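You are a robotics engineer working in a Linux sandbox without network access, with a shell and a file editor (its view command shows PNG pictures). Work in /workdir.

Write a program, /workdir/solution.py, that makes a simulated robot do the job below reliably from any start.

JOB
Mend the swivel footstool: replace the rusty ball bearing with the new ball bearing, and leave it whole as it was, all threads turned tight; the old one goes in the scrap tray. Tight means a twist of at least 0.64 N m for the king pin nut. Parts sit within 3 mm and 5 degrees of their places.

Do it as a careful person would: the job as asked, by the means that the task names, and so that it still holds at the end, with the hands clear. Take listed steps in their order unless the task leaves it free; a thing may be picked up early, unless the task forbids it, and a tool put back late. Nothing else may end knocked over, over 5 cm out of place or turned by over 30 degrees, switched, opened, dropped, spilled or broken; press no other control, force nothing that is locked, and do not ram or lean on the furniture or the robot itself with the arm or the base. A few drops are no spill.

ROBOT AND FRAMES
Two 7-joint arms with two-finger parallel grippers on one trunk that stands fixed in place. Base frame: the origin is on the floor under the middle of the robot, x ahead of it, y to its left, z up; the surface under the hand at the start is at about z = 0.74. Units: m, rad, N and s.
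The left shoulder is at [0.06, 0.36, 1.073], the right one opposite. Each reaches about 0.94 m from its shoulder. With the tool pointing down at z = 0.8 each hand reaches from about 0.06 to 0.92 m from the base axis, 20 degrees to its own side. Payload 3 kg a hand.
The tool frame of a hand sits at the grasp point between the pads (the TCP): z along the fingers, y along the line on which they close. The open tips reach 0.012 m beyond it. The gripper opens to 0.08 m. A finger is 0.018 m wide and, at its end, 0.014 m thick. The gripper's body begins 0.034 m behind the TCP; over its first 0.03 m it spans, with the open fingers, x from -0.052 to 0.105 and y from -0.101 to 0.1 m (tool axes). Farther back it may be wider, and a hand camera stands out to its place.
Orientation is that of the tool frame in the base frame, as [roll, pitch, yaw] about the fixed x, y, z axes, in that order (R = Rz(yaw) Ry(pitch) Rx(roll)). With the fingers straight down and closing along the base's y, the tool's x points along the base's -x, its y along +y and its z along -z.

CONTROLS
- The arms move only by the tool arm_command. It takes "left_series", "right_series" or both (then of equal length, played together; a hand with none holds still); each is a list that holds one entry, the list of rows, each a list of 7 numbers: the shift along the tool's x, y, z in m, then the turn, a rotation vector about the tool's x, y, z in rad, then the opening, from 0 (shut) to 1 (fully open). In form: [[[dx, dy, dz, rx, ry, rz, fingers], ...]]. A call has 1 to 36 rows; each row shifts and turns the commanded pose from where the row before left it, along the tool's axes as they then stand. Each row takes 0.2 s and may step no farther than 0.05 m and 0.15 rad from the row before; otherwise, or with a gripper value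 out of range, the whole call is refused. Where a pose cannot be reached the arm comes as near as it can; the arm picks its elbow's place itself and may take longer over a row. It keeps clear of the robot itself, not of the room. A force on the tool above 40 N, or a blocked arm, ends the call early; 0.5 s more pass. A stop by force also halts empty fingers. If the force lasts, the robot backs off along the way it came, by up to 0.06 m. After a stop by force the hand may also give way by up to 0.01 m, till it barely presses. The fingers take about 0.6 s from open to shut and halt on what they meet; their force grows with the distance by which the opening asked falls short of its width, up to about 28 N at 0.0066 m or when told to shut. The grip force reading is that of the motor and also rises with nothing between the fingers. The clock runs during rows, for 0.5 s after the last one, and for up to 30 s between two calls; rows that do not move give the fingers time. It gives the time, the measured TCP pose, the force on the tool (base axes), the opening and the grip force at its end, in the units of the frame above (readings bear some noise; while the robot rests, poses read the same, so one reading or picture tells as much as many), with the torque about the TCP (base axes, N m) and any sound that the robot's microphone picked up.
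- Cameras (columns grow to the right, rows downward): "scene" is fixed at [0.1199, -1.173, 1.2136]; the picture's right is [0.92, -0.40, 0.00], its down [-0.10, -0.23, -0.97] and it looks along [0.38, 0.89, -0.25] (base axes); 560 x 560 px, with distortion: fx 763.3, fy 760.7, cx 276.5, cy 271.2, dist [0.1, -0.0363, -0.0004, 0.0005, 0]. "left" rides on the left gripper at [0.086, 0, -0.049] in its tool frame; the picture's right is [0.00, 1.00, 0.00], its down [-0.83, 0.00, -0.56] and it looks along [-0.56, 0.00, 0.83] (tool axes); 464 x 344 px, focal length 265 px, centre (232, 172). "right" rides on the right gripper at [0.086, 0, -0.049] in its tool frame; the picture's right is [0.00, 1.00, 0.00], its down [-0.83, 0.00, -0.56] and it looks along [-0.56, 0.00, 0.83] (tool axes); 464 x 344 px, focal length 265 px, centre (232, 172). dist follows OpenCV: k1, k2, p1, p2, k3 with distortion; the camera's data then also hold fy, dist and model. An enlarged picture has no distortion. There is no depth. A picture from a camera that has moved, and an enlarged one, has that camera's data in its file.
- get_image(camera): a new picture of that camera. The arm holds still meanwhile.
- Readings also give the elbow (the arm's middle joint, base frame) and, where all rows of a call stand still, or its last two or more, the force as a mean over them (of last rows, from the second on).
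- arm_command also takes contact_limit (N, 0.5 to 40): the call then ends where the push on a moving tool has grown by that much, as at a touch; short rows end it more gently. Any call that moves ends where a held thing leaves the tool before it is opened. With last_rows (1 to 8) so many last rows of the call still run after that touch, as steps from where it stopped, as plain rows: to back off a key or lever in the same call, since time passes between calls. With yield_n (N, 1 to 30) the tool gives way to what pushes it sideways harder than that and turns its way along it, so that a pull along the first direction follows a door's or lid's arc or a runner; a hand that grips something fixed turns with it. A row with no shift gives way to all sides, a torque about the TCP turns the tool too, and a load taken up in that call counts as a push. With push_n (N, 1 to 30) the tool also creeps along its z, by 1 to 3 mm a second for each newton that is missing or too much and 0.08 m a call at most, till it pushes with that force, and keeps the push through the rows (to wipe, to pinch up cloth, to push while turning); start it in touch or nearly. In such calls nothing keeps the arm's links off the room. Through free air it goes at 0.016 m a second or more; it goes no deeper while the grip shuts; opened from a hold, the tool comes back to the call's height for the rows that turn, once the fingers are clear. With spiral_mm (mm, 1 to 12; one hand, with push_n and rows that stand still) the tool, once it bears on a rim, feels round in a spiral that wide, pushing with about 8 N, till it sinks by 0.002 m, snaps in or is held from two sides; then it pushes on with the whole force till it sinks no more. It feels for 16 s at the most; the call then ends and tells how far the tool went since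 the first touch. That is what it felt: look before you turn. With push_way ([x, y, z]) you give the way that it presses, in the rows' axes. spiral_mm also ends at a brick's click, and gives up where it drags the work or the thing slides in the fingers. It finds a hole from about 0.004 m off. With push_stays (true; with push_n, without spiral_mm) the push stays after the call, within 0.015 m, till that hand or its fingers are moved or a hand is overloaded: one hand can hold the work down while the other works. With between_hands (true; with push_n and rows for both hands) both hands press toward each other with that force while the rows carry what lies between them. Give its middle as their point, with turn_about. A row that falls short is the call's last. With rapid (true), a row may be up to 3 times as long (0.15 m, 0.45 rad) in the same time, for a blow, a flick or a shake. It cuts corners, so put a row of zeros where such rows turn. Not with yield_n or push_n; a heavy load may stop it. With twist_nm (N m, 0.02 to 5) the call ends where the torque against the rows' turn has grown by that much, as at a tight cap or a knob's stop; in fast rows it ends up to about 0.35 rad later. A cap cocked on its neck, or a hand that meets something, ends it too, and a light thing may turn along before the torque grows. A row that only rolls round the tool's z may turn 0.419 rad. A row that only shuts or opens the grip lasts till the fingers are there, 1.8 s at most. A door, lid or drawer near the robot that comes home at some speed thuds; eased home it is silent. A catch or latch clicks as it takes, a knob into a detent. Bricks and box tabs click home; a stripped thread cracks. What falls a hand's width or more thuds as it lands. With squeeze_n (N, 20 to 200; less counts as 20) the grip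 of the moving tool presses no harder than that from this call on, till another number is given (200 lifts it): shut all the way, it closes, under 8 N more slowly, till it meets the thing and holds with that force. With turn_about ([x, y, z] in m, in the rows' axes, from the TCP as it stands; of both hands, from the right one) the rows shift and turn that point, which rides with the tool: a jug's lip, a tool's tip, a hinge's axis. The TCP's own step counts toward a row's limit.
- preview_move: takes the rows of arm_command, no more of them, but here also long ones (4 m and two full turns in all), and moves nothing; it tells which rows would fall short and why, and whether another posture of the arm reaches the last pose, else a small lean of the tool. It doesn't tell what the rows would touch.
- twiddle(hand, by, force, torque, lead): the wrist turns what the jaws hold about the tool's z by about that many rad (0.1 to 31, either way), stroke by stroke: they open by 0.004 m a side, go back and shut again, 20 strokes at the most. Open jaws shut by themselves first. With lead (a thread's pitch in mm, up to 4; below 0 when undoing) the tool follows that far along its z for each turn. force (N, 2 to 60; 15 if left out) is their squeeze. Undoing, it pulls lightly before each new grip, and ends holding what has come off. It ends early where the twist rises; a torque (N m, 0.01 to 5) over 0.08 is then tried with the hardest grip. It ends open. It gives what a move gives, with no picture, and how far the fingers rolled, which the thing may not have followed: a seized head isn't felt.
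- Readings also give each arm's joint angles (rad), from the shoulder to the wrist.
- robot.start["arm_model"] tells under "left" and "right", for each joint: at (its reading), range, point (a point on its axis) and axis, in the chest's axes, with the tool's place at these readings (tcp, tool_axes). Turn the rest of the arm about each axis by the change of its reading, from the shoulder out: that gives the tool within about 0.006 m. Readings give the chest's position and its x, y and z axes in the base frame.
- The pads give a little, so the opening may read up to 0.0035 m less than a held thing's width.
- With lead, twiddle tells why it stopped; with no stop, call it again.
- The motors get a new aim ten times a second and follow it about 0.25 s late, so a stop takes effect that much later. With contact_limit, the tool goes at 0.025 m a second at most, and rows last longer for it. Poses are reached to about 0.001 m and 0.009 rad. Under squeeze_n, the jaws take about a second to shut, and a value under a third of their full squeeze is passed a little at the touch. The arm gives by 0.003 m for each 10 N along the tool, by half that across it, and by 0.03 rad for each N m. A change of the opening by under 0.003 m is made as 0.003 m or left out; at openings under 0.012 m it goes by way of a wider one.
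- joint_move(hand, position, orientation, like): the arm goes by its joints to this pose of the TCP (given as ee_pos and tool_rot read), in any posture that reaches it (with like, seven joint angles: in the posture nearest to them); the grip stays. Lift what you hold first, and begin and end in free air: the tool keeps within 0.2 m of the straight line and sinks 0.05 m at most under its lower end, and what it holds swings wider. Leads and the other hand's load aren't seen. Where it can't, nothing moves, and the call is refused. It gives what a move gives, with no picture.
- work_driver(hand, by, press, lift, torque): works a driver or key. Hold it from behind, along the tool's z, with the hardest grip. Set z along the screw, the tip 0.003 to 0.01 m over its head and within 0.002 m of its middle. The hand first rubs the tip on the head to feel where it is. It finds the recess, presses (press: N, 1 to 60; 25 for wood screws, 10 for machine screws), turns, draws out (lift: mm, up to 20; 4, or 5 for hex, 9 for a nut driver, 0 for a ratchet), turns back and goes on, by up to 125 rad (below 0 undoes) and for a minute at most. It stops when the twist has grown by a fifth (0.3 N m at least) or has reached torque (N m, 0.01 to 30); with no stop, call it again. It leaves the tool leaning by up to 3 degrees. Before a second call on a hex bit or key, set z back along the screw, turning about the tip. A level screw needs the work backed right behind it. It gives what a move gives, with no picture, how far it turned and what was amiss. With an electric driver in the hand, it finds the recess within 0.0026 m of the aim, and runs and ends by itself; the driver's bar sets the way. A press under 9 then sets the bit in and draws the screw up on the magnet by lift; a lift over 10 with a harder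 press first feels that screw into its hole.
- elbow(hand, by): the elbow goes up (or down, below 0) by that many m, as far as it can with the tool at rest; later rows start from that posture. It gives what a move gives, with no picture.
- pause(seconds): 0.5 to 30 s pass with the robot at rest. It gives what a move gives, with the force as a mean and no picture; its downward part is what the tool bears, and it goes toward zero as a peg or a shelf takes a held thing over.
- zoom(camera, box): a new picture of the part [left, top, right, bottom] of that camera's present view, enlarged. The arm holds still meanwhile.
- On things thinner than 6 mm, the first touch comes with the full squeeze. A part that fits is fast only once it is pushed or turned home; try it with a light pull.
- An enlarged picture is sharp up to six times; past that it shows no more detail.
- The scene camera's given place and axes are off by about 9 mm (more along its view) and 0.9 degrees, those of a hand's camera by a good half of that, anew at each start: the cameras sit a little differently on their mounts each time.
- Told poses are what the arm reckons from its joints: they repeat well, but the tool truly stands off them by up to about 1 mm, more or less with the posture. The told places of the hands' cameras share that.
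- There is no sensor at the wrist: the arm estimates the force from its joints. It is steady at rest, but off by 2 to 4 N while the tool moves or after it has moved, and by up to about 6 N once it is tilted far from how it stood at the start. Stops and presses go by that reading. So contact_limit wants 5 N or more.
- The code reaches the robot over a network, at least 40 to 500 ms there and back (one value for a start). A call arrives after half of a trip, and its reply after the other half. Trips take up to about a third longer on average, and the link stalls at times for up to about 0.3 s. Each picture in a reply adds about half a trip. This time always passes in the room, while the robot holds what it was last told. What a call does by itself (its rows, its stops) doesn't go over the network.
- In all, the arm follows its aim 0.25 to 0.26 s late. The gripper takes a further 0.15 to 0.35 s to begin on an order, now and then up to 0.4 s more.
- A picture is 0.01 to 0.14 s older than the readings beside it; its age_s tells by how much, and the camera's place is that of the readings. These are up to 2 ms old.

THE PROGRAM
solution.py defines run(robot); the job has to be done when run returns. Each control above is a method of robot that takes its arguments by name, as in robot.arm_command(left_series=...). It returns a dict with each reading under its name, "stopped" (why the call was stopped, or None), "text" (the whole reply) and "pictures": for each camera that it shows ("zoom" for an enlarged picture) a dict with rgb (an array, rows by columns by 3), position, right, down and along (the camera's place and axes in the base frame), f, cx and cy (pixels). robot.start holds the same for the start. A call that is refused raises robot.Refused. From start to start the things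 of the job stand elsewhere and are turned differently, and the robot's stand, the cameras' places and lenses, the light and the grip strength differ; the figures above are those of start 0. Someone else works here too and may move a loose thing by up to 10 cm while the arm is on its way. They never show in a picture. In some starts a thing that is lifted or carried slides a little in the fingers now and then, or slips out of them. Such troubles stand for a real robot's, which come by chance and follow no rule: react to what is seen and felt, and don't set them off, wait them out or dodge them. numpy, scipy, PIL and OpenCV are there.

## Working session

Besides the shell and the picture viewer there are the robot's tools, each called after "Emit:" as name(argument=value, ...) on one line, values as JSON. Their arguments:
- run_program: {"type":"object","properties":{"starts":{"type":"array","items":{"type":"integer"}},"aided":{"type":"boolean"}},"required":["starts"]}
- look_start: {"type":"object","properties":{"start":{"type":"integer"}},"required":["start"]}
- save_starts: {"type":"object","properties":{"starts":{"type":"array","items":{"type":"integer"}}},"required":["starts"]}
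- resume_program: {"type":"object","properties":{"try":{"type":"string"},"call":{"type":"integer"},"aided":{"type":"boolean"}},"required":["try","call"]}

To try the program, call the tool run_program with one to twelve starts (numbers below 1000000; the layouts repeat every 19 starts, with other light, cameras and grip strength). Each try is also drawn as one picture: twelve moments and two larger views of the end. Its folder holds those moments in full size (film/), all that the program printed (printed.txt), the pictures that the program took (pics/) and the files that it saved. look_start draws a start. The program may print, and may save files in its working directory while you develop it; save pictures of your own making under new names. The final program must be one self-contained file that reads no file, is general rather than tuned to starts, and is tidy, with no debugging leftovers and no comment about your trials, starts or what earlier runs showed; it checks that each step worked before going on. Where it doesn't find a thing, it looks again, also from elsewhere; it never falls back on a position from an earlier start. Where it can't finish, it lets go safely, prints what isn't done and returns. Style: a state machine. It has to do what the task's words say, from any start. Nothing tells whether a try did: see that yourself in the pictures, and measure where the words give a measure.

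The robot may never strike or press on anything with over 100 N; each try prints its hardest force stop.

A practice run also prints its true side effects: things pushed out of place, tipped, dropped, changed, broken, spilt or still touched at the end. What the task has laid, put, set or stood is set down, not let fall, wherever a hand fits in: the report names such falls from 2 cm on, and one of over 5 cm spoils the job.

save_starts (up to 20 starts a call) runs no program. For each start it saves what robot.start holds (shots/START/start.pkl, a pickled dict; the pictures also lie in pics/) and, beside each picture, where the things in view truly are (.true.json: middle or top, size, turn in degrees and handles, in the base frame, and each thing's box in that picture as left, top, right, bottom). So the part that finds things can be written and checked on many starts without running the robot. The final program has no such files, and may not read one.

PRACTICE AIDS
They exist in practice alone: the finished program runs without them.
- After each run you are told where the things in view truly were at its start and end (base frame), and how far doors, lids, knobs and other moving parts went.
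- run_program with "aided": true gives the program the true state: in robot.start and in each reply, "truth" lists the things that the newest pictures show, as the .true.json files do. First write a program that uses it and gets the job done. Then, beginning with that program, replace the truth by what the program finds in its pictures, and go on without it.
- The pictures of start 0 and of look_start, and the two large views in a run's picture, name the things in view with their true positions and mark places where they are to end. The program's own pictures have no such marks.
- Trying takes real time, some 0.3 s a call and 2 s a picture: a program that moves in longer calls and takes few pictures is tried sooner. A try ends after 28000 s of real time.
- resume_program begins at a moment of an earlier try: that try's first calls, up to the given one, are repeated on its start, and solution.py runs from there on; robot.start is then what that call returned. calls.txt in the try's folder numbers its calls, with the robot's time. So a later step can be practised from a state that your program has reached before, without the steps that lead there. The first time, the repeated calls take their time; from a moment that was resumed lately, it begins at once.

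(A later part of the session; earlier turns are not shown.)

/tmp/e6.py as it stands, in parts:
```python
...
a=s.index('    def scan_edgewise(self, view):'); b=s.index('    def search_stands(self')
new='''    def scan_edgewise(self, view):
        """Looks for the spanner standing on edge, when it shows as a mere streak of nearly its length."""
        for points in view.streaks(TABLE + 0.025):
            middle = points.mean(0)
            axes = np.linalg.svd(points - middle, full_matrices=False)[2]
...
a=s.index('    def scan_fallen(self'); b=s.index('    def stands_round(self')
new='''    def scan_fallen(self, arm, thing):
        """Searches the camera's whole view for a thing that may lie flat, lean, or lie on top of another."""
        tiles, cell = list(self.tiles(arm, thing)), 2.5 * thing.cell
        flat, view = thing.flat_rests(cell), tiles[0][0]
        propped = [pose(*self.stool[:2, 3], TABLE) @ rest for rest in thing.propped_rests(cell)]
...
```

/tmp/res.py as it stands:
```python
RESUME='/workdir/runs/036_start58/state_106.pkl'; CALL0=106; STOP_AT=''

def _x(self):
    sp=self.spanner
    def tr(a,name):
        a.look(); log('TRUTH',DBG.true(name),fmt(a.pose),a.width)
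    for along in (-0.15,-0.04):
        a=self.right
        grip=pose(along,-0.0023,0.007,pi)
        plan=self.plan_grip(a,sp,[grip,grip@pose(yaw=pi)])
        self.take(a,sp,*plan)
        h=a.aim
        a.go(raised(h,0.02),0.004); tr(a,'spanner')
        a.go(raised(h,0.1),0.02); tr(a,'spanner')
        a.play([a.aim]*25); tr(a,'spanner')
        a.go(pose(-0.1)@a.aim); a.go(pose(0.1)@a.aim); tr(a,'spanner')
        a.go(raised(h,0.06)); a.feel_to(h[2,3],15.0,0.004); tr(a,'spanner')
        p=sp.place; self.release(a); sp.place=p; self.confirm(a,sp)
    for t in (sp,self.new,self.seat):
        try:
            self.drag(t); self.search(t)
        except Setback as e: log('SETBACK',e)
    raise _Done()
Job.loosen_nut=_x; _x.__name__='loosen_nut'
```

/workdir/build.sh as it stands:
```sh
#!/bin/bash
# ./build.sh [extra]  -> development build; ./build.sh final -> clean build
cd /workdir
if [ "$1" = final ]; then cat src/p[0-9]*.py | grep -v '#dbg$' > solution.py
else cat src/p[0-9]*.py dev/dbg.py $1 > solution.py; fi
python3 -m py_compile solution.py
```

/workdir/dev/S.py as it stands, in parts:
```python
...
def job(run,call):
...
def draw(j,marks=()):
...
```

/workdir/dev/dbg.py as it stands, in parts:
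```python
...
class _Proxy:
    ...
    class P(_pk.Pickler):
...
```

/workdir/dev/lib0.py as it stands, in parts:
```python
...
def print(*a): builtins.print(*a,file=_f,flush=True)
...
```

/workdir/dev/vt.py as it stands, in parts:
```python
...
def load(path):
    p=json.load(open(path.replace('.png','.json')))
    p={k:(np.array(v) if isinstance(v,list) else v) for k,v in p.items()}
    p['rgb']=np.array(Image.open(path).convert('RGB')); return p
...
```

```bash
cd /workdir; grep -a -E "ELBOW|REACH|SHORT" runs/042_start*/log.txt | cut -c1-200 | awk -F: '{c[$1]++; if (c[$1]<=6) print}'; head -30 runs/042_start64/calls.txt; ls runs/042_start64 | head -30
```

```text
runs/042_start61/log.txt: 786.6 p100 ELBOW left 0.178 (360.7 450.5 1059.0|0.1° t0.3) [0.417, -0.932, -0.641, 2.749, -0.529, 1.257, 0.176]
runs/042_start61/log.txt: 787.7 p100 ELBOW left 0.176 (359.8 449.8 1060.4|0.2° t0.2) [0.417, -0.929, -0.634, 2.744, -0.525, 1.267, 0.178]
runs/042_start62/log.txt:1433.9 p170 ELBOW right -0.226 (360.0 -450.6 1056.7|0.1° t0.6) [0.586, -1.052, -0.777, 2.737, -0.667, 1.349, 0.298]
runs/042_start62/log.txt:1434.9 p170 ELBOW right -0.222 (360.2 -449.8 1059.9|-0.0° t0.4) [0.59, -1.044, -0.761, 2.726, -0.661, 1.363, 0.302]
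runs/042_start63/log.txt:1089.3 p121 ELBOW left 0.259 (606.7 581.5 1049.6|179.9° t24.2) [-1.876, 1.073, 1.7, 2.164, -1.222, 0.995, -2.815]
runs/042_start63/log.txt:1103.5 p125 ELBOW left -0.187 (581.1 589.7 766.2|55.6° t0.0) [-2.639, -0.939, 2.236, 2.025, 1.114, 0.787, -0.134]
runs/042_start63/log.txt:1104.5 p125 ELBOW left -0.187 (581.1 588.6 766.0|55.6° t0.0) [-2.635, -0.937, 2.238, 2.025, 1.114, 0.785, -0.131]
runs/042_start63/log.txt:1107.5 p125 ELBOW left -0.197 (581.3 589.1 754.7|55.2° t0.0) [-2.615, -1.0, 2.213, 2.007, 1.183, 0.815, -0.168]
runs/042_start63/log.txt:1109.1 p125 ELBOW left -0.197 (581.3 589.0 753.7|55.2° t0.0) [-2.616, -1.002, 2.215, 2.007, 1.185, 0.815, -0.169]
runs/042_start63/log.txt:1111.7 p125 ELBOW left -0.198 (580.6 588.6 787.9|55.1° t0.0) [-2.566, -0.948, 2.145, 2.04, 1.131, 0.853, -0.145]
runs/042_start64/log.txt: 309.6 p51 ELBOW right -0.173 (359.0 -449.3 1059.0|-0.3° t0.3) [0.398, -0.923, -0.625, 2.751, -0.508, 1.255, 0.166]
runs/042_start64/log.txt: 310.6 p51 ELBOW right -0.171 (360.4 -450.2 1060.1|0.2° t0.4) [0.4, -0.918, -0.621, 2.745, -0.515, 1.257, 0.162]
runs/042_start64/log.txt:1323.9 p123 REACH right (473.3 58.7 960.4|45.4° t38.0) (361.2 -453.4 1025.1|6.2° t25.9) ['row 1 (row 1: joint 3, 6, 7 at its end (1 is at the shoulder); short by 0.044 m and 0
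runs/042_start64/log.txt:1323.9 p123 SHORT right (473.3 58.7 960.4|45.4° t38.0) (361.2 -453.4 1025.1|6.2° t25.9) [2.32, 0.473, -2.876, 2.641, -2.623, -0.592, 2.093]
runs/042_start64/log.txt:1347.4 p127 REACH right (473.3 58.6 960.4|45.4° t38.0) (361.1 -453.6 1025.1|6.2° t25.9) ['row 1 (row 1: joint 3, 6, 7 at its end (1 is at the shoulder); short by 0.044 m and 0
runs/042_start64/log.txt:1347.4 p127 SHORT right (473.3 58.6 960.4|45.4° t38.0) (361.1 -453.6 1025.1|6.2° t25.9) [2.32, 0.473, -2.876, 2.641, -2.623, -0.592, 2.093]
runs/042_start65/log.txt: 537.4 p65 ELBOW left 0.220 (399.5 320.1 935.9|-36.5° t0.1) [1.155, -0.826, -1.164, 2.806, -0.934, 0.993, 0.148]
runs/042_start65/log.txt: 544.0 p65 ELBOW left 0.200 (399.1 320.3 793.7|-36.9° t0.2) [1.761, -0.607, -1.96, 2.749, -1.354, 0.572, 0.398]
runs/042_start65/log.txt: 545.3 p66 ELBOW left 0.215 (398.9 320.4 761.8|-37.0° t0.6) [1.894, -0.693, -2.121, 2.693, -1.496, 0.583, 0.49]
runs/042_start65/log.txt: 547.2 p66 ELBOW left 0.220 (399.4 319.8 753.9|-37.0° t0.6) [1.92, -0.717, -2.154, 2.677, -1.532, 0.59, 0.515]
runs/042_start65/log.txt: 548.6 p66 ELBOW left 0.220 (399.5 319.9 753.9|-36.9° t0.6) [1.92, -0.717, -2.154, 2.677, -1.532, 0.59, 0.515]
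runs/042_start65/log.txt: 550.0 p66 ELBOW left 0.210 (399.1 320.0 773.4|-37.0° t0.6) [1.852, -0.663, -2.066, 2.712, -1.443, 0.585, 0.459]
runs/042_start70/log.txt: 299.5 p52 ELBOW right -0.177 (362.1 -450.9 1058.7|0.2° t0.3) [0.421, -0.922, -0.646, 2.742, -0.524, 1.255, 0.166]
runs/042_start70/log.txt: 300.5 p52 ELBOW right -0.176 (360.1 -450.3 1059.4|0.2° t0.3) [0.414, -0.93, -0.634, 2.747, -0.527, 1.262, 0.171]
runs/042_start70/log.txt: 417.1 p62 ELBOW right -0.208 (361.8 -450.3 1056.6|0.2° t0.4) [0.531, -0.991, -0.735, 2.735, -0.611, 1.311, 0.248]
runs/042_start70/log.txt: 418.2 p62 ELBOW right -0.206 (360.1 -450.3 1059.7|0.1° t0.1) [0.525, -0.998, -0.719, 2.735, -0.611, 1.321, 0.251]
runs/042_start70/log.txt:1239.0 p118 ELBOW right -0.239 (359.8 -450.6 1058.7|0.1° t0.1) [0.642, -1.089, -0.803, 2.723, -0.703, 1.398, 0.339]
1 1.2 s pause
2 1.6 s get_image
3 2.9 s pause
4 3.1 s get_image
5 6.5 s arm_command
6 8.4 s arm_command
7 10.5 s arm_command
8 10.8 s get_image
9 12.8 s arm_command
10 13.0 s get_image
11 15.2 s arm_command
12 17.5 s arm_command
13 17.7 s get_image
14 19.8 s arm_command
15 20.0 s get_image
16 20.3 s get_image
17 21.4 s zoom
18 24.4 s arm_command
19 26.8 s arm_command
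20 28.9 s arm_command
21 29.1 s get_image
22 31.2 s arm_command
23 31.4 s get_image
24 33.4 s arm_command
25 34.5 s arm_command
26 36.6 s arm_command
27 36.8 s get_image
28 38.9 s arm_command
29 39.1 s get_image
30 39.4 s get_image
calls.txt
film
film.png
log.txt
meta.pkl
peek_750.png
pics
printed.txt
solution.py
start.pkl
state_110.pkl
state_142.pkl
state_185.pkl
state_210.pkl
state_223.pkl
state_238.pkl
state_258.pkl
state_277.pkl
state_287.pkl
state_310.pkl
state_316.pkl
state_335.pkl
state_337.pkl
state_35.pkl
state_376.pkl
state_389.pkl
state_398.pkl
state_4.pkl
state_420.pkl
state_432.pkl
```

```bash
cd /workdir; cat resume.sh; python3 - <<'EOF'
import pickle,numpy as np
np.set_printoptions(precision=3,suppress=True)
s=pickle.load(open('runs/042_start64/start.pkl','rb'))
for side in('left','right'):
    m=s['arm_model'][side]
    for k in m: print(side,k,np.array(m[k]).tolist())
EOF
cat dev/S.py; grep -a STATE runs/042_start64/log.txt | awk '{print $1,$4,$6}' | tr '\n' ';'
```

```text
#!/bin/bash
# ./resume.sh run call [stop_state] [extra]
cd /workdir
d=$(ls -d /workdir/runs/$1*); echo "RESUME='$d/state_$2.pkl'; CALL0=$2; STOP_AT='$3'" > /tmp/res.py
[ -n "$4" ] && cat $4 >> /tmp/res.py
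./build.sh /tmp/res.py
left at [0.04276, -0.46094, 0.04346, 2.36824, 0.02042, 1.2343, 0.0747]
left range [[-2.86234, 2.86234], [-1.72788, 1.72788], [-2.86234, 2.86234], [0.10472, 3.03687], [-2.86234, 2.86234], [-0.57596, 3.12414], [-3.64774, 2.07694]]
left point [[0.06, 0.36, 0.0], [0.06, 0.36, 0.0], [-0.0804, 0.366, 0.283], [-0.0068, 0.3593, 0.3197], [0.3816, 0.3284, 0.2706], [0.3816, 0.3284, 0.2706], [0.4694, 0.3218, 0.1636]]
left axis [[0.0, 0.0, -1.0], [0.0428, 0.9991, 0.0], [0.4444, -0.019, -0.8956], [0.0816, 0.9965, 0.0193], [-0.9411, 0.0706, 0.3305], [0.0748, 0.9972, 0.0], [0.0003, 0.0, 1.0]]
left slides [False, False, False, False, False, False, False]
left tcp [0.4693, 0.3218, 0.0636]
left tool_axes [[-1.0, 0.0001, 0.0003], [0.0001, 1.0, 0.0], [-0.0003, 0.0, -1.0]]
right at [0.32673, 0.38886, 0.08063, 1.40045, -0.03229, 1.35298, 0.40893]
right range [[-2.86234, 2.86234], [-1.72788, 1.72788], [-2.86234, 2.86234], [0.10472, 3.03687], [-2.86234, 2.86234], [-0.57596, 3.12414], [-3.64774, 2.07694]]
right point [[0.06, -0.36, 0.0], [0.06, -0.36, 0.0], [0.1735, -0.3216, 0.2924], [0.2434, -0.2908, 0.2612], [0.6049, -0.1373, 0.259], [0.6049, -0.1373, 0.259], [0.6858, -0.1025, 0.152]]
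right axis [[0.0, 0.0, 1.0], [-0.321, 0.9471, 0.0], [0.3591, 0.1217, 0.9254], [-0.3905, 0.9201, 0.0305], [0.8963, 0.3876, -0.2155], [-0.3971, 0.9178, -0.001], [0.0009, -0.0007, -1.0]]
right slides [False, False, False, False, False, False, False]
right tcp [0.6859, -0.1025, 0.052]
right tool_axes [[-1.0, 0.0006, -0.0009], [0.0006, 1.0, -0.0007], [0.0009, -0.0007, -1.0]]
"""Offline job from a saved state: S.job(run, call)."""
import pickle, sys, io, glob, numpy as np, cv2, types
src=''.join(open(f).read() for f in sorted(glob.glob('/workdir/src/p[0-9]*.py')))
src='\n'.join(l for l in src.splitlines() if not l.endswith('#dbg'))
M=types.ModuleType('M'); exec(compile(src,'src','exec'),M.__dict__)
class R:
    class Refused(Exception): pass
    def __init__(s,start): s.start=start
    def pause(s,**k): return s.start
    def get_image(s,camera): return s.start
def job(run,call):
    d='/workdir/runs/'+run
    j=M.Job(R(pickle.load(open(d+'/start.pkl','rb'))))
    objs={**{'T'+t.name:t for t in j.things+[j.base]},**{'A'+a.side:a for a in j.arms},**{'C'+a.side:a.camera for a in j.arms},'table':j.table,'job':j}
    class U(pickle.Unpickler):
        def persistent_load(s,k): return objs[k]
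    name,data=U(open(d+'/state_%d.pkl'%call,'rb')).load()
    for k,v in data.items(): objs[k].__dict__.update(v)
    j.spanner.shape,j.spanner.detail=M.Outline(*j.spanner.shape),M.Outline(*j.spanner.detail)
    j.state=name
    return j
def draw(j,marks=()):
    im=np.zeros((*j.table.bare.shape,3),np.uint8); im[j.table.low]=(60,60,120); im[j.table.bare]=(120,120,120)
    im=cv2.resize(im,None,fx=3,fy=3,interpolation=cv2.INTER_NEAREST)
    def px(p): return (int((p[1]+0.7)/0.005*3),int((p[0]-0.1)/0.005*3))
    for t in j.things+[j.base]:
        if t.place is not None:
            for p in t.points(): cv2.circle(im,px(p),1,(0,255,255),-1)
    for p in marks: cv2.circle(im,px(p),2,(0,0,255),-1)
    return im[::-1,::-1].copy()
0.0 survey 4;38.9 study_spanner 35;68.0 study_seat 48;94.3 lift_seat 64;132.7 study_nut 85;171.9 loosen_nut 110;238.8 loosen_nut 142;305.5 unscrew_nut 185;380.9 unscrew_nut 210;464.9 unscrew_nut 223;548.1 strip_pin 238;584.3 strip_pin 258;618.1 strip_pin 277;636.8 scrap_bearing 287;678.7 recover 310;685.3 tidy 316;722.3 recover 335;726.1 tidy 337;726.1 scrap_bearing 337;792.8 scrap_bearing 376;792.8 stack_pin 376;821.1 recover 389;835.6 tidy 398;835.6 stack_pin 398;886.8 stack_pin 420;915.7 recover 432;925.2 tidy 438;925.2 stack_pin 438;969.8 stack_pin 463;1003.6 stack_pin 482;1003.6 start_nut 482;1046.0 start_nut 506;1050.3 run_nut_down 509;1125.7 run_nut_down 521;1189.2 run_nut_down 535;1221.6 tighten_nut 550;1238.7 tighten_nut 560;1300.5 recover 597;1300.5 tidy 597;1300.5 tighten_nut 597;1300.5 tighten_nut 597;1328.7 recover 616;1328.7 tidy 616;1328.7 tighten_nut 616;1328.7 tighten_nut 616;1352.2 recover 633;1352.2 tidy 633;1352.2 tighten_nut 633;1352.2 tighten_nut 633;1380.4 recover 654;1380.4 tidy 654;1380.4 tighten_nut 654;1380.4 tighten_nut 654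;1406.3 recover 673;1406.3 tidy 673;1406.3 tighten_nut 673;1406.3 tighten_nut 673;1441.8 recover 698;1441.8 tidy 698;1441.8 tighten_nut 698;1441.8 tighten_nut 698;1471.2 recover 720;1471.2 tidy 720;1471.2 tighten_nut 720;1471.2 tighten_nut 720;1478.1 recover 727;1537.7 tidy 739;1600.0 recover 757;1620.0 tidy 770;1620.0 tighten_nut 770;1637.3 tighten_nut 779;1674.2 recover 802;1674.2 tidy 802;1674.2 tighten_nut 802;1674.2 tighten_nut 802;1699.3 recover 820;1699.3 tidy 820;1699.3 tighten_nut 820;1699.3 tighten_nut 820;1726.5 recover 840;1726.5 tidy 840;1726.5 tighten_nut 840;1726.5 tighten_nut 840;1731.4 recover 846;1731.4 finish 846;
```

View /workdir/runs/042_start61/film.png

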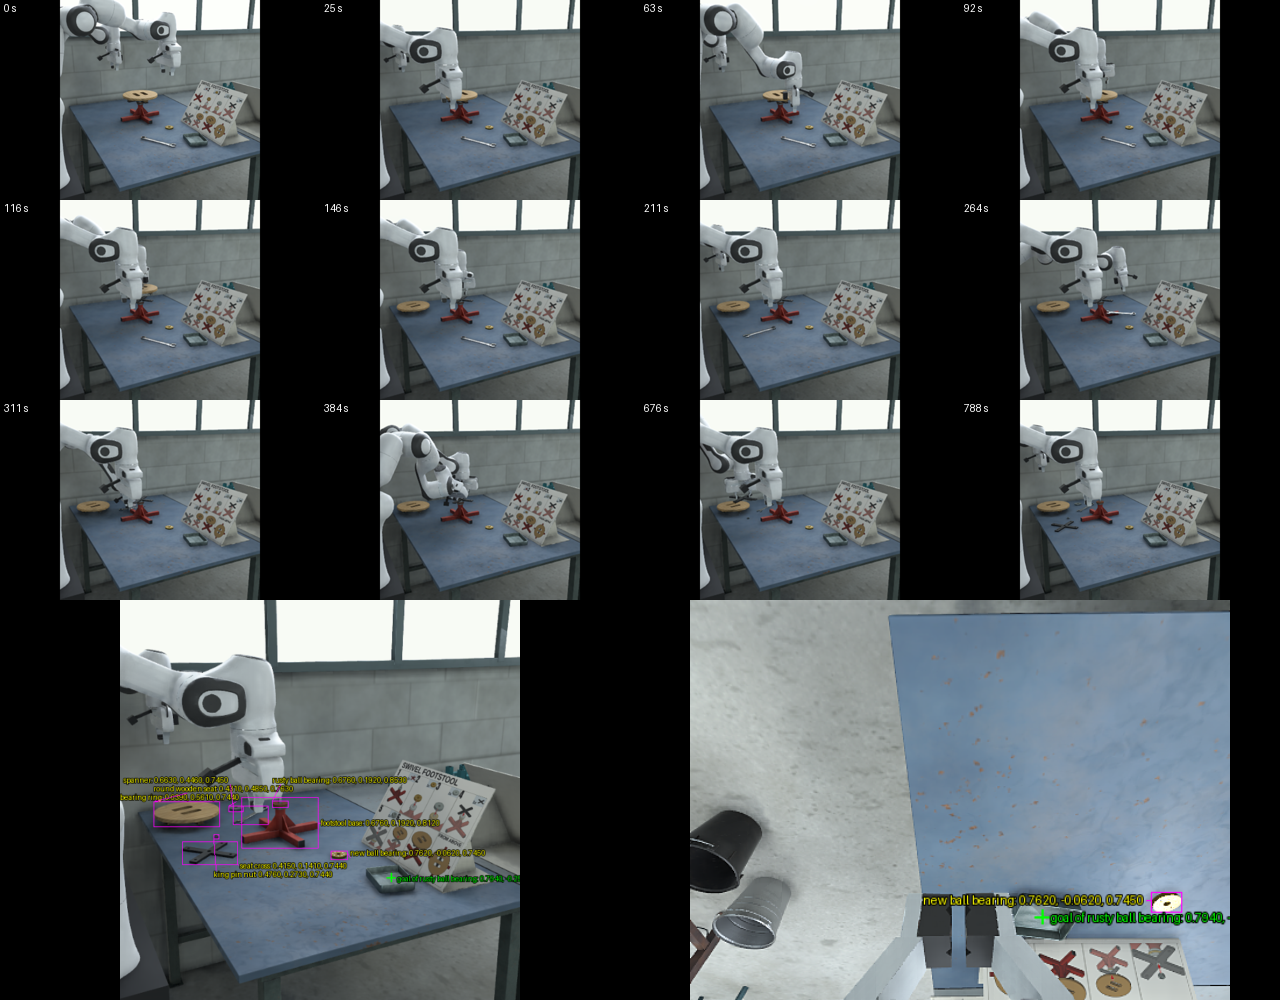

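```bash
cd /workdir; cat > /tmp/t.py <<'EOF'
import sys,glob,re; sys.path.insert(0,'dev')
from S import *
ims=[]
for s in range(59,71):
    run='042_start%d'%s
    calls=sorted(int(re.findall(r'state_(\d+)',f)[0]) for f in glob.glob('runs/%s/state_*.pkl'%run))
    j=job(run,calls[6])
    b=j.table.bare; P=j.table.points
    ys=[P[i][b[i]][:,1].max() for i in range(80,140,10) if b[i].any()]
    print(s,'stool',j.stool[:2,3].round(3),'wall?',np.round(ys,3),'dy %.3f'%(max(ys)-j.stool[1,3]))
    ims.append(cv2.resize(draw(j),None,fx=0.45,fy=0.45))
cv2.imwrite('/tmp/a.png',np.vstack([np.hstack(ims[i:i+3]) for i in range(0,12,3)]))
EOF
python3 /tmp/t.py
cat > solution.py <<'EOF'
import numpy as np, pickle
from PIL import Image
def run(robot):
    s=robot.start
    print(s['right_joint angles'], s['right_ee_pos'], s['right_tool_rot'])
    s0=pickle.load(open('/workdir/runs/042_start64/start.pkl','rb'))
    for pos in ([0.47,-0.40,1.08],):
        try:
            r=robot.joint_move(hand='right',position=pos,orientation=[3.14159,0,3.14159],like=[0.0,-0.4,0.0,2.4,0.0,1.1,0.0])
            print(r['text'])
        except robot.Refused as e: print('refused',e)
EOF
```

```text
59 stool [0.785 0.167] wall? [0.69  0.69  0.69  0.69  0.68  0.655] dy 0.523
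60 stool [0.607 0.281] wall? [0.73 0.73 0.73 0.73 0.73 0.65] dy 0.449
61 stool [0.677 0.19 ] wall? [0.69  0.685 0.69  0.69  0.69  0.66 ] dy 0.500
62 stool [0.77  0.298] wall? [0.73  0.73  0.73  0.73  0.73  0.655] dy 0.432
63 stool [0.579 0.332] wall? [0.73 0.73 0.73 0.73 0.73 0.66] dy 0.398
64 stool [0.585 0.172] wall? [0.695 0.695 0.695 0.695 0.695 0.66 ] dy 0.523
65 stool [0.588 0.23 ] wall? [0.73  0.73  0.73  0.73  0.73  0.655] dy 0.500
66 stool [0.682 0.331] wall? [0.735 0.735 0.735 0.735 0.735 0.655] dy 0.404
67 stool [0.64  0.352] wall? [0.73 0.73 0.73 0.73 0.73 0.66] dy 0.378
68 stool [0.683 0.24 ] wall? [0.73 0.73 0.73 0.73 0.73 0.66] dy 0.490
69 stool [0.682 0.345] wall? [0.735 0.735 0.735 0.735 0.735 0.655] dy 0.390
70 stool [0.584 0.255] wall? [0.735 0.735 0.735 0.735 0.735 0.66 ] dy 0.480
```

Emit:
resume_program(try="042_start64", call=597)

```text
start 64: the program ran to its end; ended at 1306 s after 1 calls; force stops 0; side effects: swivel spanner is still touched; swivel race was dropped, not set down; swivel worn was dropped, not set down; swivel bearing was dropped, not set down; picture: runs/043_start64/film.png
truly, at the start (base frame, m): footstool base middle [0.585, 0.172, 0.812], turned -20.0 degrees; new ball bearing middle [0.69, -0.076, 0.745], turned -119.0 degrees; seat cross middle [0.585, 0.172, 0.871], turned -20.0 degrees; round wooden seat middle [0.585, 0.172, 0.886], turned -20.0 degrees; swivel scrap top [0.692, -0.274, 0.744], turned -99.0 degrees; leaflet middle [0.911, -0.228, 0.873], turned -93.0 degrees; spanner middle [0.578, -0.211, 0.745], turned -86.0 degrees; scrap tray middle [0.692, -0.274, 0.752], turned -99.0 degrees
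truly, at the end (base frame, m): footstool base middle [0.585, 0.173, 0.812], turned -20.0 degrees; bearing ring middle [0.586, 0.173, 0.862], turned -18.0 degrees; seat cross middle [0.584, 0.173, 0.871], turned -44.0 degrees; round wooden seat middle [0.385, 0.47, 0.763], turned 78.0 degrees; rusty ball bearing middle [0.694, -0.274, 0.749], turned -83.0 degrees; swivel scrap top [0.692, -0.274, 0.744], turned -99.0 degrees; spanner middle [0.699, 0.175, 0.913], turned 178.0 degrees; scrap tray middle [0.692, -0.274, 0.752], turned -99.0 degrees
[2.32, 0.473, -2.878, 2.641, -2.623, -0.592, 2.093] [0.3613, -0.4536, 1.0249] [-3.002, 0.431, -3.002]
time: 1306.3
left_ee_pos: [0.6879, 0.1766, 0.9224]
left_tool_rot: [3.135, 0.028, 3.082]
left_contact_force: [-0.5, -1.2, -2.5]
left_ft_torque: [0.29, 0.09, 0.09]
left_gripper_width: 0.0174
left_grip_force: 25.6
left_joint angles: [-0.009, 0.496, 0.326, 1.812, -0.223, 0.843, 0.368]
left_elbow: [0.2789, 0.3349, 1.314]
right_ee_pos: [0.47, -0.3997, 1.0803]
right_tool_rot: [-3.136, 0.003, -3.142]
right_contact_force: [1.2, 1.1, -0.1]
right_ft_torque: [-0.13, 0.39, 0.08]
right_gripper_width: 0.005
right_grip_force: 0.0
right_joint angles: [-0.033, -0.424, -0.058, 2.485, -0.031, 1.075, -0.07]
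right_elbow: [0.005, -0.363, 1.395]
chest position: [-0.0001, 0.0002, 1.073]
chest axes: [[1.0, 0.0, 0.0], [0.0, 1.0, -0.0001], [0.0, 0.0001, 1.0]]
head pan, tilt: [0.08, 0.735]
stops so far: 1
```

View /tmp/a.png

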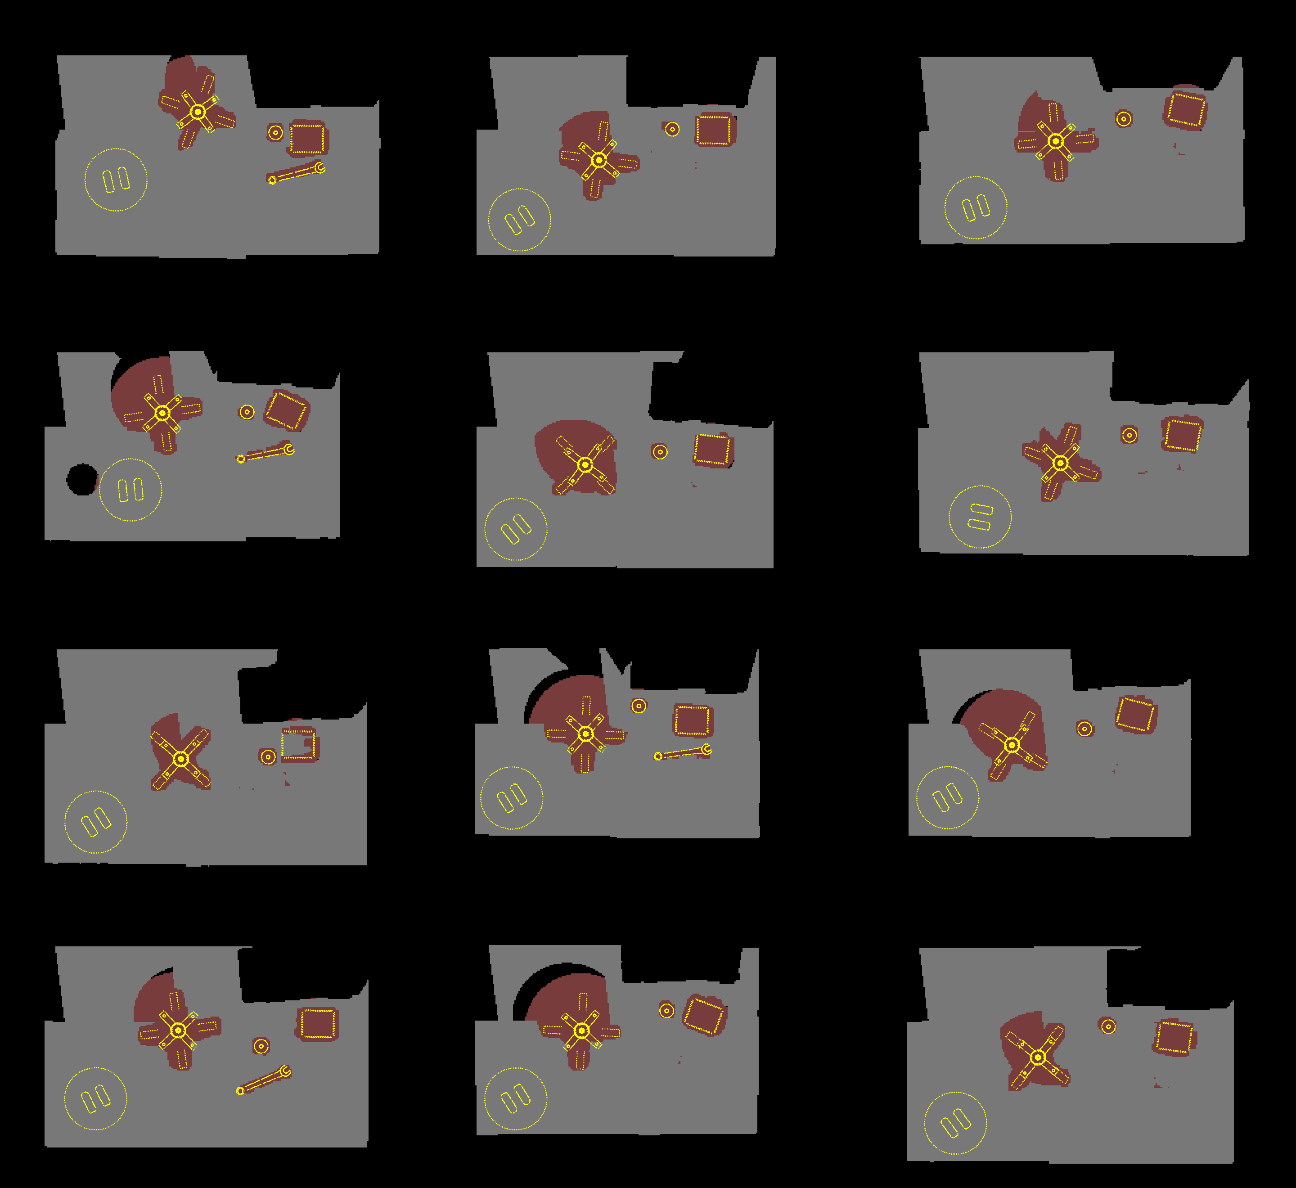

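```bash
cd /workdir; grep -a -v "^ *[0-9.]* p[0-9]* \(tint\|other way\|candidates\|SOUND\|sight left cross\|press \|eased\|STATE\)" runs/042_start67/log.txt | awk '($1>=160 && $1<=380) || ($1>1225 && $1<1370)' | cut -c1-180
```

```text
 160.3 p43 closed on spanner 0.0173 36.0 (-82.0 -1.7 -7.6|179.8° t0.2) [ 0.6 -0.7 -0.3]
 164.8 p44 grip spanner (-82.6 -2.8 -6.4|179.8° t1.1) q0.90 slide [-0.6 -1.1  0. ] 0.8° w 0.0173 TRUE(579 14 930 -117.0° tilt 1)
 164.8 p44 strokes [(24, 45), (-36, 45)] failed 0
 169.4 p45 sight left nut (640.7 351.8 883.4|-0.7° t0.1) q0.84 off [ 0.4  0.1 -1. ] TRUE(640 352 880 -121.0° tilt 0)
 169.4 p45 strokes [(24, 45), (-36, 45)] failed 0
 173.1 p46 grip spanner (-82.6 -2.8 -6.6|179.3° t1.0) q0.88 slide [ 0.1 -0.7  0. ] -0.2° w 0.0173 TRUE(666 464 899 -106.0° tilt 2)
 178.6 p46 weave 18.8 [-0.2  1.4 -2.1]
 184.3 p46 weave 11.3 [-0.4 -0.5 -1.5]
 187.2 p46 jaw in 8.9 [-1.5 -0.6 -1.4]
 187.2 p47 grip spanner (-82.6 -2.4 -6.0|179.1° t1.4) q0.97 slide [0.1 0.2 0. ] 0.4° w 0.0173 TRUE(665 449 882 -106.0° tilt 1)
 187.2 p47 jaw offset [-0.5   9.01 -0.4 ] turn -0.2
 191.8 p47 SETBACK the jaw did not go onto the nut 
 192.8 p48 grip spanner (-82.6 -2.6 -5.8|179.6° t1.5) q0.97 slide [0.1 0.5 0. ] 0.5° w 0.0173 TRUE(666 471 929 -105.0° tilt 1)
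 192.8 p48 strokes [(24, 45), (-36, 45)] failed 1
 196.2 p49 sight left nut (640.6 350.7 883.3|-0.6° t0.1) q0.84 off [-0.1 -1.1 -0.1] TRUE(640 351 880 -121.0° tilt 0)
 196.2 p49 strokes [(24, 45), (-36, 45)] failed 1
 199.6 p50 grip spanner (-82.5 -2.7 -6.0|179.1° t1.3) q0.87 slide [ 0.1 -0.6  0. ] -0.2° w 0.0173 TRUE(751 386 898 -165.0° tilt 2)
 206.4 p50 weave 19.2 [ 0.1 -0.6 -1. ]
 210.3 p50 weave 18.9 [ 0.  -0.2 -1.6]
 214.4 p50 weave 18.5 [ 0.4 -0.4 -1.3]
 222.9 p50 jaw in 17.3 [ 0.6 -0.6 -1.3]
 222.9 p51 grip spanner (-82.4 -2.8 -5.7|178.9° t1.5) q0.94 slide [ 0.2 -0.5  0. ] 0.2° w 0.0173 TRUE(744 384 883 -165.0° tilt 2)
 222.9 p51 jaw offset [14.91  9.21  0.37] turn -0.4
 227.5 p51 SETBACK the jaw did not go onto the nut 
 233.8 p52 grip spanner (-82.4 -2.9 -5.6|179.0° t1.7) q0.92 slide [ 0.1 -0.4  0. ] 0.3° w 0.0173 TRUE(429 327 785 87.0° tilt 1)
 237.4 p52 set down spanner False 0.5 (432.9 417.5 746.4|85.3° t0.0)
 241.5 p53 sight left spanner (433.4 417.0 748.1|86.5° t0.1) q0.96 off [ 0.1 -0.3  1.7] TRUE(430 326 745 87.0° tilt 1)
 247.2 p54 sight left nut (639.1 350.4 883.1|-0.4° t0.1) q0.96 off [-1.5 -0.3 -0.2] TRUE(639 351 880 -121.0° tilt 0)
 252.8 p54 lowered False 0.4 tips 136.4
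 310.8 p54 left STOP it turns too hard, or the strokes slip, at about 0.46 N m (638.0 350.5 889.5|-136.1° t0.5) [-0.7 -0.1 -0.5]
 310.8 p54 twiddle -8.0 (638.0 350.5 889.5|-136.1° t0.5) 0.0277 0.1 it turns too hard, or the strokes slip, at about 0.46 N m -4.8 8
 318.6 p55 sight left nut (639.1 351.0 883.2|-0.4° t0.0) q0.94 off [ 0.   0.6 -1.9] TRUE(639 351 880 -121.0° tilt 0)
 324.5 p57 sight left spanner (433.2 417.1 747.9|86.5° t0.1) q0.96 off [-0.1  0.1  1.5] TRUE(430 326 745 87.0° tilt 1)
 332.9 p57 lowered False 0.5 tips 2.0
 334.6 p57 closed on spanner 0.0173 36.2 (-82.2 -2.2 -7.7|179.9° t0.1) [-0.6 -0.7  0. ]
 339.1 p58 grip spanner (-81.5 -2.8 -6.3|179.5° t1.0) q0.95 slide [ 0.8 -1.1  0. ] 0.9° w 0.0173 TRUE(429 326 929 87.0° tilt 1)
 339.1 p58 strokes [(25, 45), (-35, 45)] failed 3
 343.8 p59 sight left nut (638.8 350.7 883.5|-0.4° t0.0) q0.76 off [-0.3 -0.3  0.3] TRUE(639 351 880 -121.0° tilt 0)
 343.8 p59 strokes [(24, 45), (-36, 45)] failed 3
 347.2 p60 grip spanner (-81.5 -2.9 -6.3|179.1° t1.0) q0.91 slide [ 0.  -0.8  0. ] -0.0° w 0.0173 TRUE(749 386 897 -165.0° tilt 2)
 354.8 p60 weave 18.5 [-0.6  0.9 -2.1]
 361.5 p60 weave 10.4 [-0.3  0.5 -1.4]
 364.2 p60 jaw in 7.9 [ 0.1  0.  -1.5]
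 364.2 p61 grip spanner (-81.5 -2.5 -6.1|178.9° t1.1) q0.97 slide [0.  0.1 0. ] 0.1° w 0.0173 TRUE(734 379 882 -165.0° tilt 2)
 364.2 p61 jaw offset [ 6.7   4.47 -0.63] turn -0.3
 368.8 p61 SETBACK the jaw did not go onto the nut 
 369.7 p62 grip spanner (-81.5 -2.7 -5.8|178.6° t1.3) q0.86 slide [ 0.1 -0.5  0. ] 0.4° w 0.0173 TRUE(753 390 929 -165.0° tilt 2)
 369.7 p62 strokes [(25, 45), (-35, 45)] failed 4
 373.1 p63 sight left nut (637.0 350.8 883.5|-0.4° t0.1) q0.68 off [-1.8  0.   0. ] TRUE(637 350 880 -120.0° tilt 0)
 373.1 p63 strokes [(25, 45), (-35, 45)] failed 4
 376.6 p64 grip spanner (-81.6 -2.7 -5.8|178.6° t1.3) q0.95 slide [-0.1 -0.   0. ] -0.0° w 0.0173 TRUE(659 464 898 -105.0° tilt 2)
1227.1 p128 grip spanner (-81.9 -3.0 -5.5|179.1° t0.9) q0.88 slide [ 0.1 -0.6  0. ] -0.0° w 0.0173 TRUE(735 408 898 -152.0° tilt 2)
1235.2 p128 weave 18.6 [-0.6  0.2 -2.1]
1241.9 p128 weave 12.0 [-0.7  1.2 -2.4]
1244.7 p128 jaw in 8.3 [ 0.2  0.7 -3. ]
1244.7 p129 grip spanner (-81.8 -2.8 -5.2|178.7° t1.1) q0.98 slide [ 0.1 -0.3  0. ] 0.2° w 0.0173 TRUE(723 399 883 -152.0° tilt 2)
1244.7 p129 jaw offset [6.89 4.89 0.25] turn -0.5
1249.3 p129 SETBACK the jaw did not go onto the nut 
1250.3 p130 grip spanner (-81.7 -2.8 -5.3|179.0° t1.0) q0.91 slide [0.1 0.  0. ] 0.1° w 0.0173 TRUE(740 413 929 -151.0° tilt 2)
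1250.3 p130 strokes [(-22, -28), (38, -50)] failed 1
1253.7 p131 sight left nut (636.3 348.2 883.3|12.7° t0.2) q0.81 off [-1.1 -0.3  0.1] TRUE(636 348 880 -107.0° tilt 0)
1253.7 p131 strokes [(-22, -28), (38, -50)] failed 1
1257.1 p132 grip spanner (-81.9 -2.8 -5.1|178.9° t1.2) q0.93 slide [-0.1 -0.1  0. ] 0.2° w 0.0173 TRUE(633 463 898 -92.0° tilt 2)
1263.1 p132 weave 18.5 [-0.4 -0.5 -3.2]
1269.8 p132 weave 12.3 [-2.3 -0.5 -1.6]
1272.7 p132 jaw in 7.4 [-1.2  0.3 -3.1]
1272.7 p133 grip spanner (-81.8 -2.4 -4.5|178.8° t1.6) q0.96 slide [0.1 0.3 0. ] 0.4° w 0.0173 TRUE(637 447 882 -92.0° tilt 2)
1272.7 p133 jaw offset [-0.64  7.6   0.22] turn -0.3
1277.3 p133 SETBACK the jaw did not go onto the nut 
1278.3 p134 grip spanner (-81.9 -2.6 -4.3|179.3° t1.8) q0.91 slide [0.  0.8 0. ] 0.6° w 0.0173 TRUE(632 469 929 -92.0° tilt 2)
1278.3 p134 strokes [(-23, -28), (37, -50)] failed 2
1281.8 p135 sight left nut (636.4 345.8 883.6|13.0° t0.2) q0.86 off [ 0.2 -2.4  0.2] TRUE(636 346 880 -107.0° tilt 0)
1281.8 p135 strokes [(-23, -28), (37, -50)] failed 2
1285.2 p136 grip spanner (-81.7 -2.7 -4.7|178.9° t1.4) q0.88 slide [ 0.1 -0.6  0. ] -0.3° w 0.0173 TRUE(734 406 899 -152.0° tilt 2)
1292.3 p136 weave 18.8 [-0.3  0.  -4.5]
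1300.9 p136 weave 16.8 [-0.9 -1.1 -3. ]
1305.6 p136 weave 16.7 [-0.3 -0.7 -3.3]
1310.8 p136 jaw in 14.8 [ 0.1  0.6 -2.1]
1310.8 p137 grip spanner (-81.5 -2.4 -3.6|178.5° t2.2) q0.97 slide [ 0.3 -0.4  0. ] 0.7° w 0.0173 TRUE(727 401 883 -152.0° tilt 2)
1310.8 p137 jaw offset [12.54  8.67  0.83] turn -0.8
1315.4 p137 SETBACK the jaw did not go onto the nut 
1316.3 p138 grip spanner (-81.4 -2.5 -3.8|178.6° t2.1) q0.92 slide [ 0.3 -0.3  0. ] 0.6° w 0.0173 TRUE(745 416 930 -151.0° tilt 1)
1316.3 p138 strokes [(-22, -28), (38, -50)] failed 3
1319.8 p139 sight left nut (632.7 344.4 883.5|13.2° t0.1) q0.58 off [-3.8 -1.4 -0.1] TRUE(633 344 880 -107.0° tilt 0)
1319.8 p139 strokes [(-22, -30), (38, -50)] failed 3
1323.2 p140 grip spanner (-81.6 -2.6 -3.5|178.7° t2.2) q0.97 slide [-0.1  0.   0. ] 0.2° w 0.0173 TRUE(628 459 898 -91.0° tilt 2)
1334.0 p140 weave 17.9 [-0.7  0.3 -2.2]
1341.6 p140 weave 12.0 [-1.2 -0.7 -3.2]
1343.6 p140 jaw in 0.3 [-2.1  0.6 -1.3]
1343.6 p141 grip spanner (-81.5 -2.5 -2.9|178.6° t2.7) q0.93 slide [0. 0. 0.] 0.4° w 0.0173 TRUE(634 436 882 -91.0° tilt 1)
1343.6 p141 jaw offset [-0.37  0.32  0.6 ] turn -0.2
1351.5 p141 steady True (584.9 281.3 890.2|50.9° t38.2) (583.7 281.1 890.5|50.7° t38.0) 0.6353136058250358
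1364.8 p141 twists [0.   0.15 0.59 0.72 0.99 1.03 1.3  1.49] to 18.9° right [-3.9  1.6 31.4] widths [0. 0. 0. 0. 0. 0. 0.]
1366.1 p142 grip spanner (-81.6 -3.9 -2.2|179.2° t3.1) q0.94 slide [ 0.  -0.6  0. ] 0.9° w 0.0173 TRUE(656 433 882 -105.0° tilt 1)
1366.1 p142 slid [-0.11  0.04]
```

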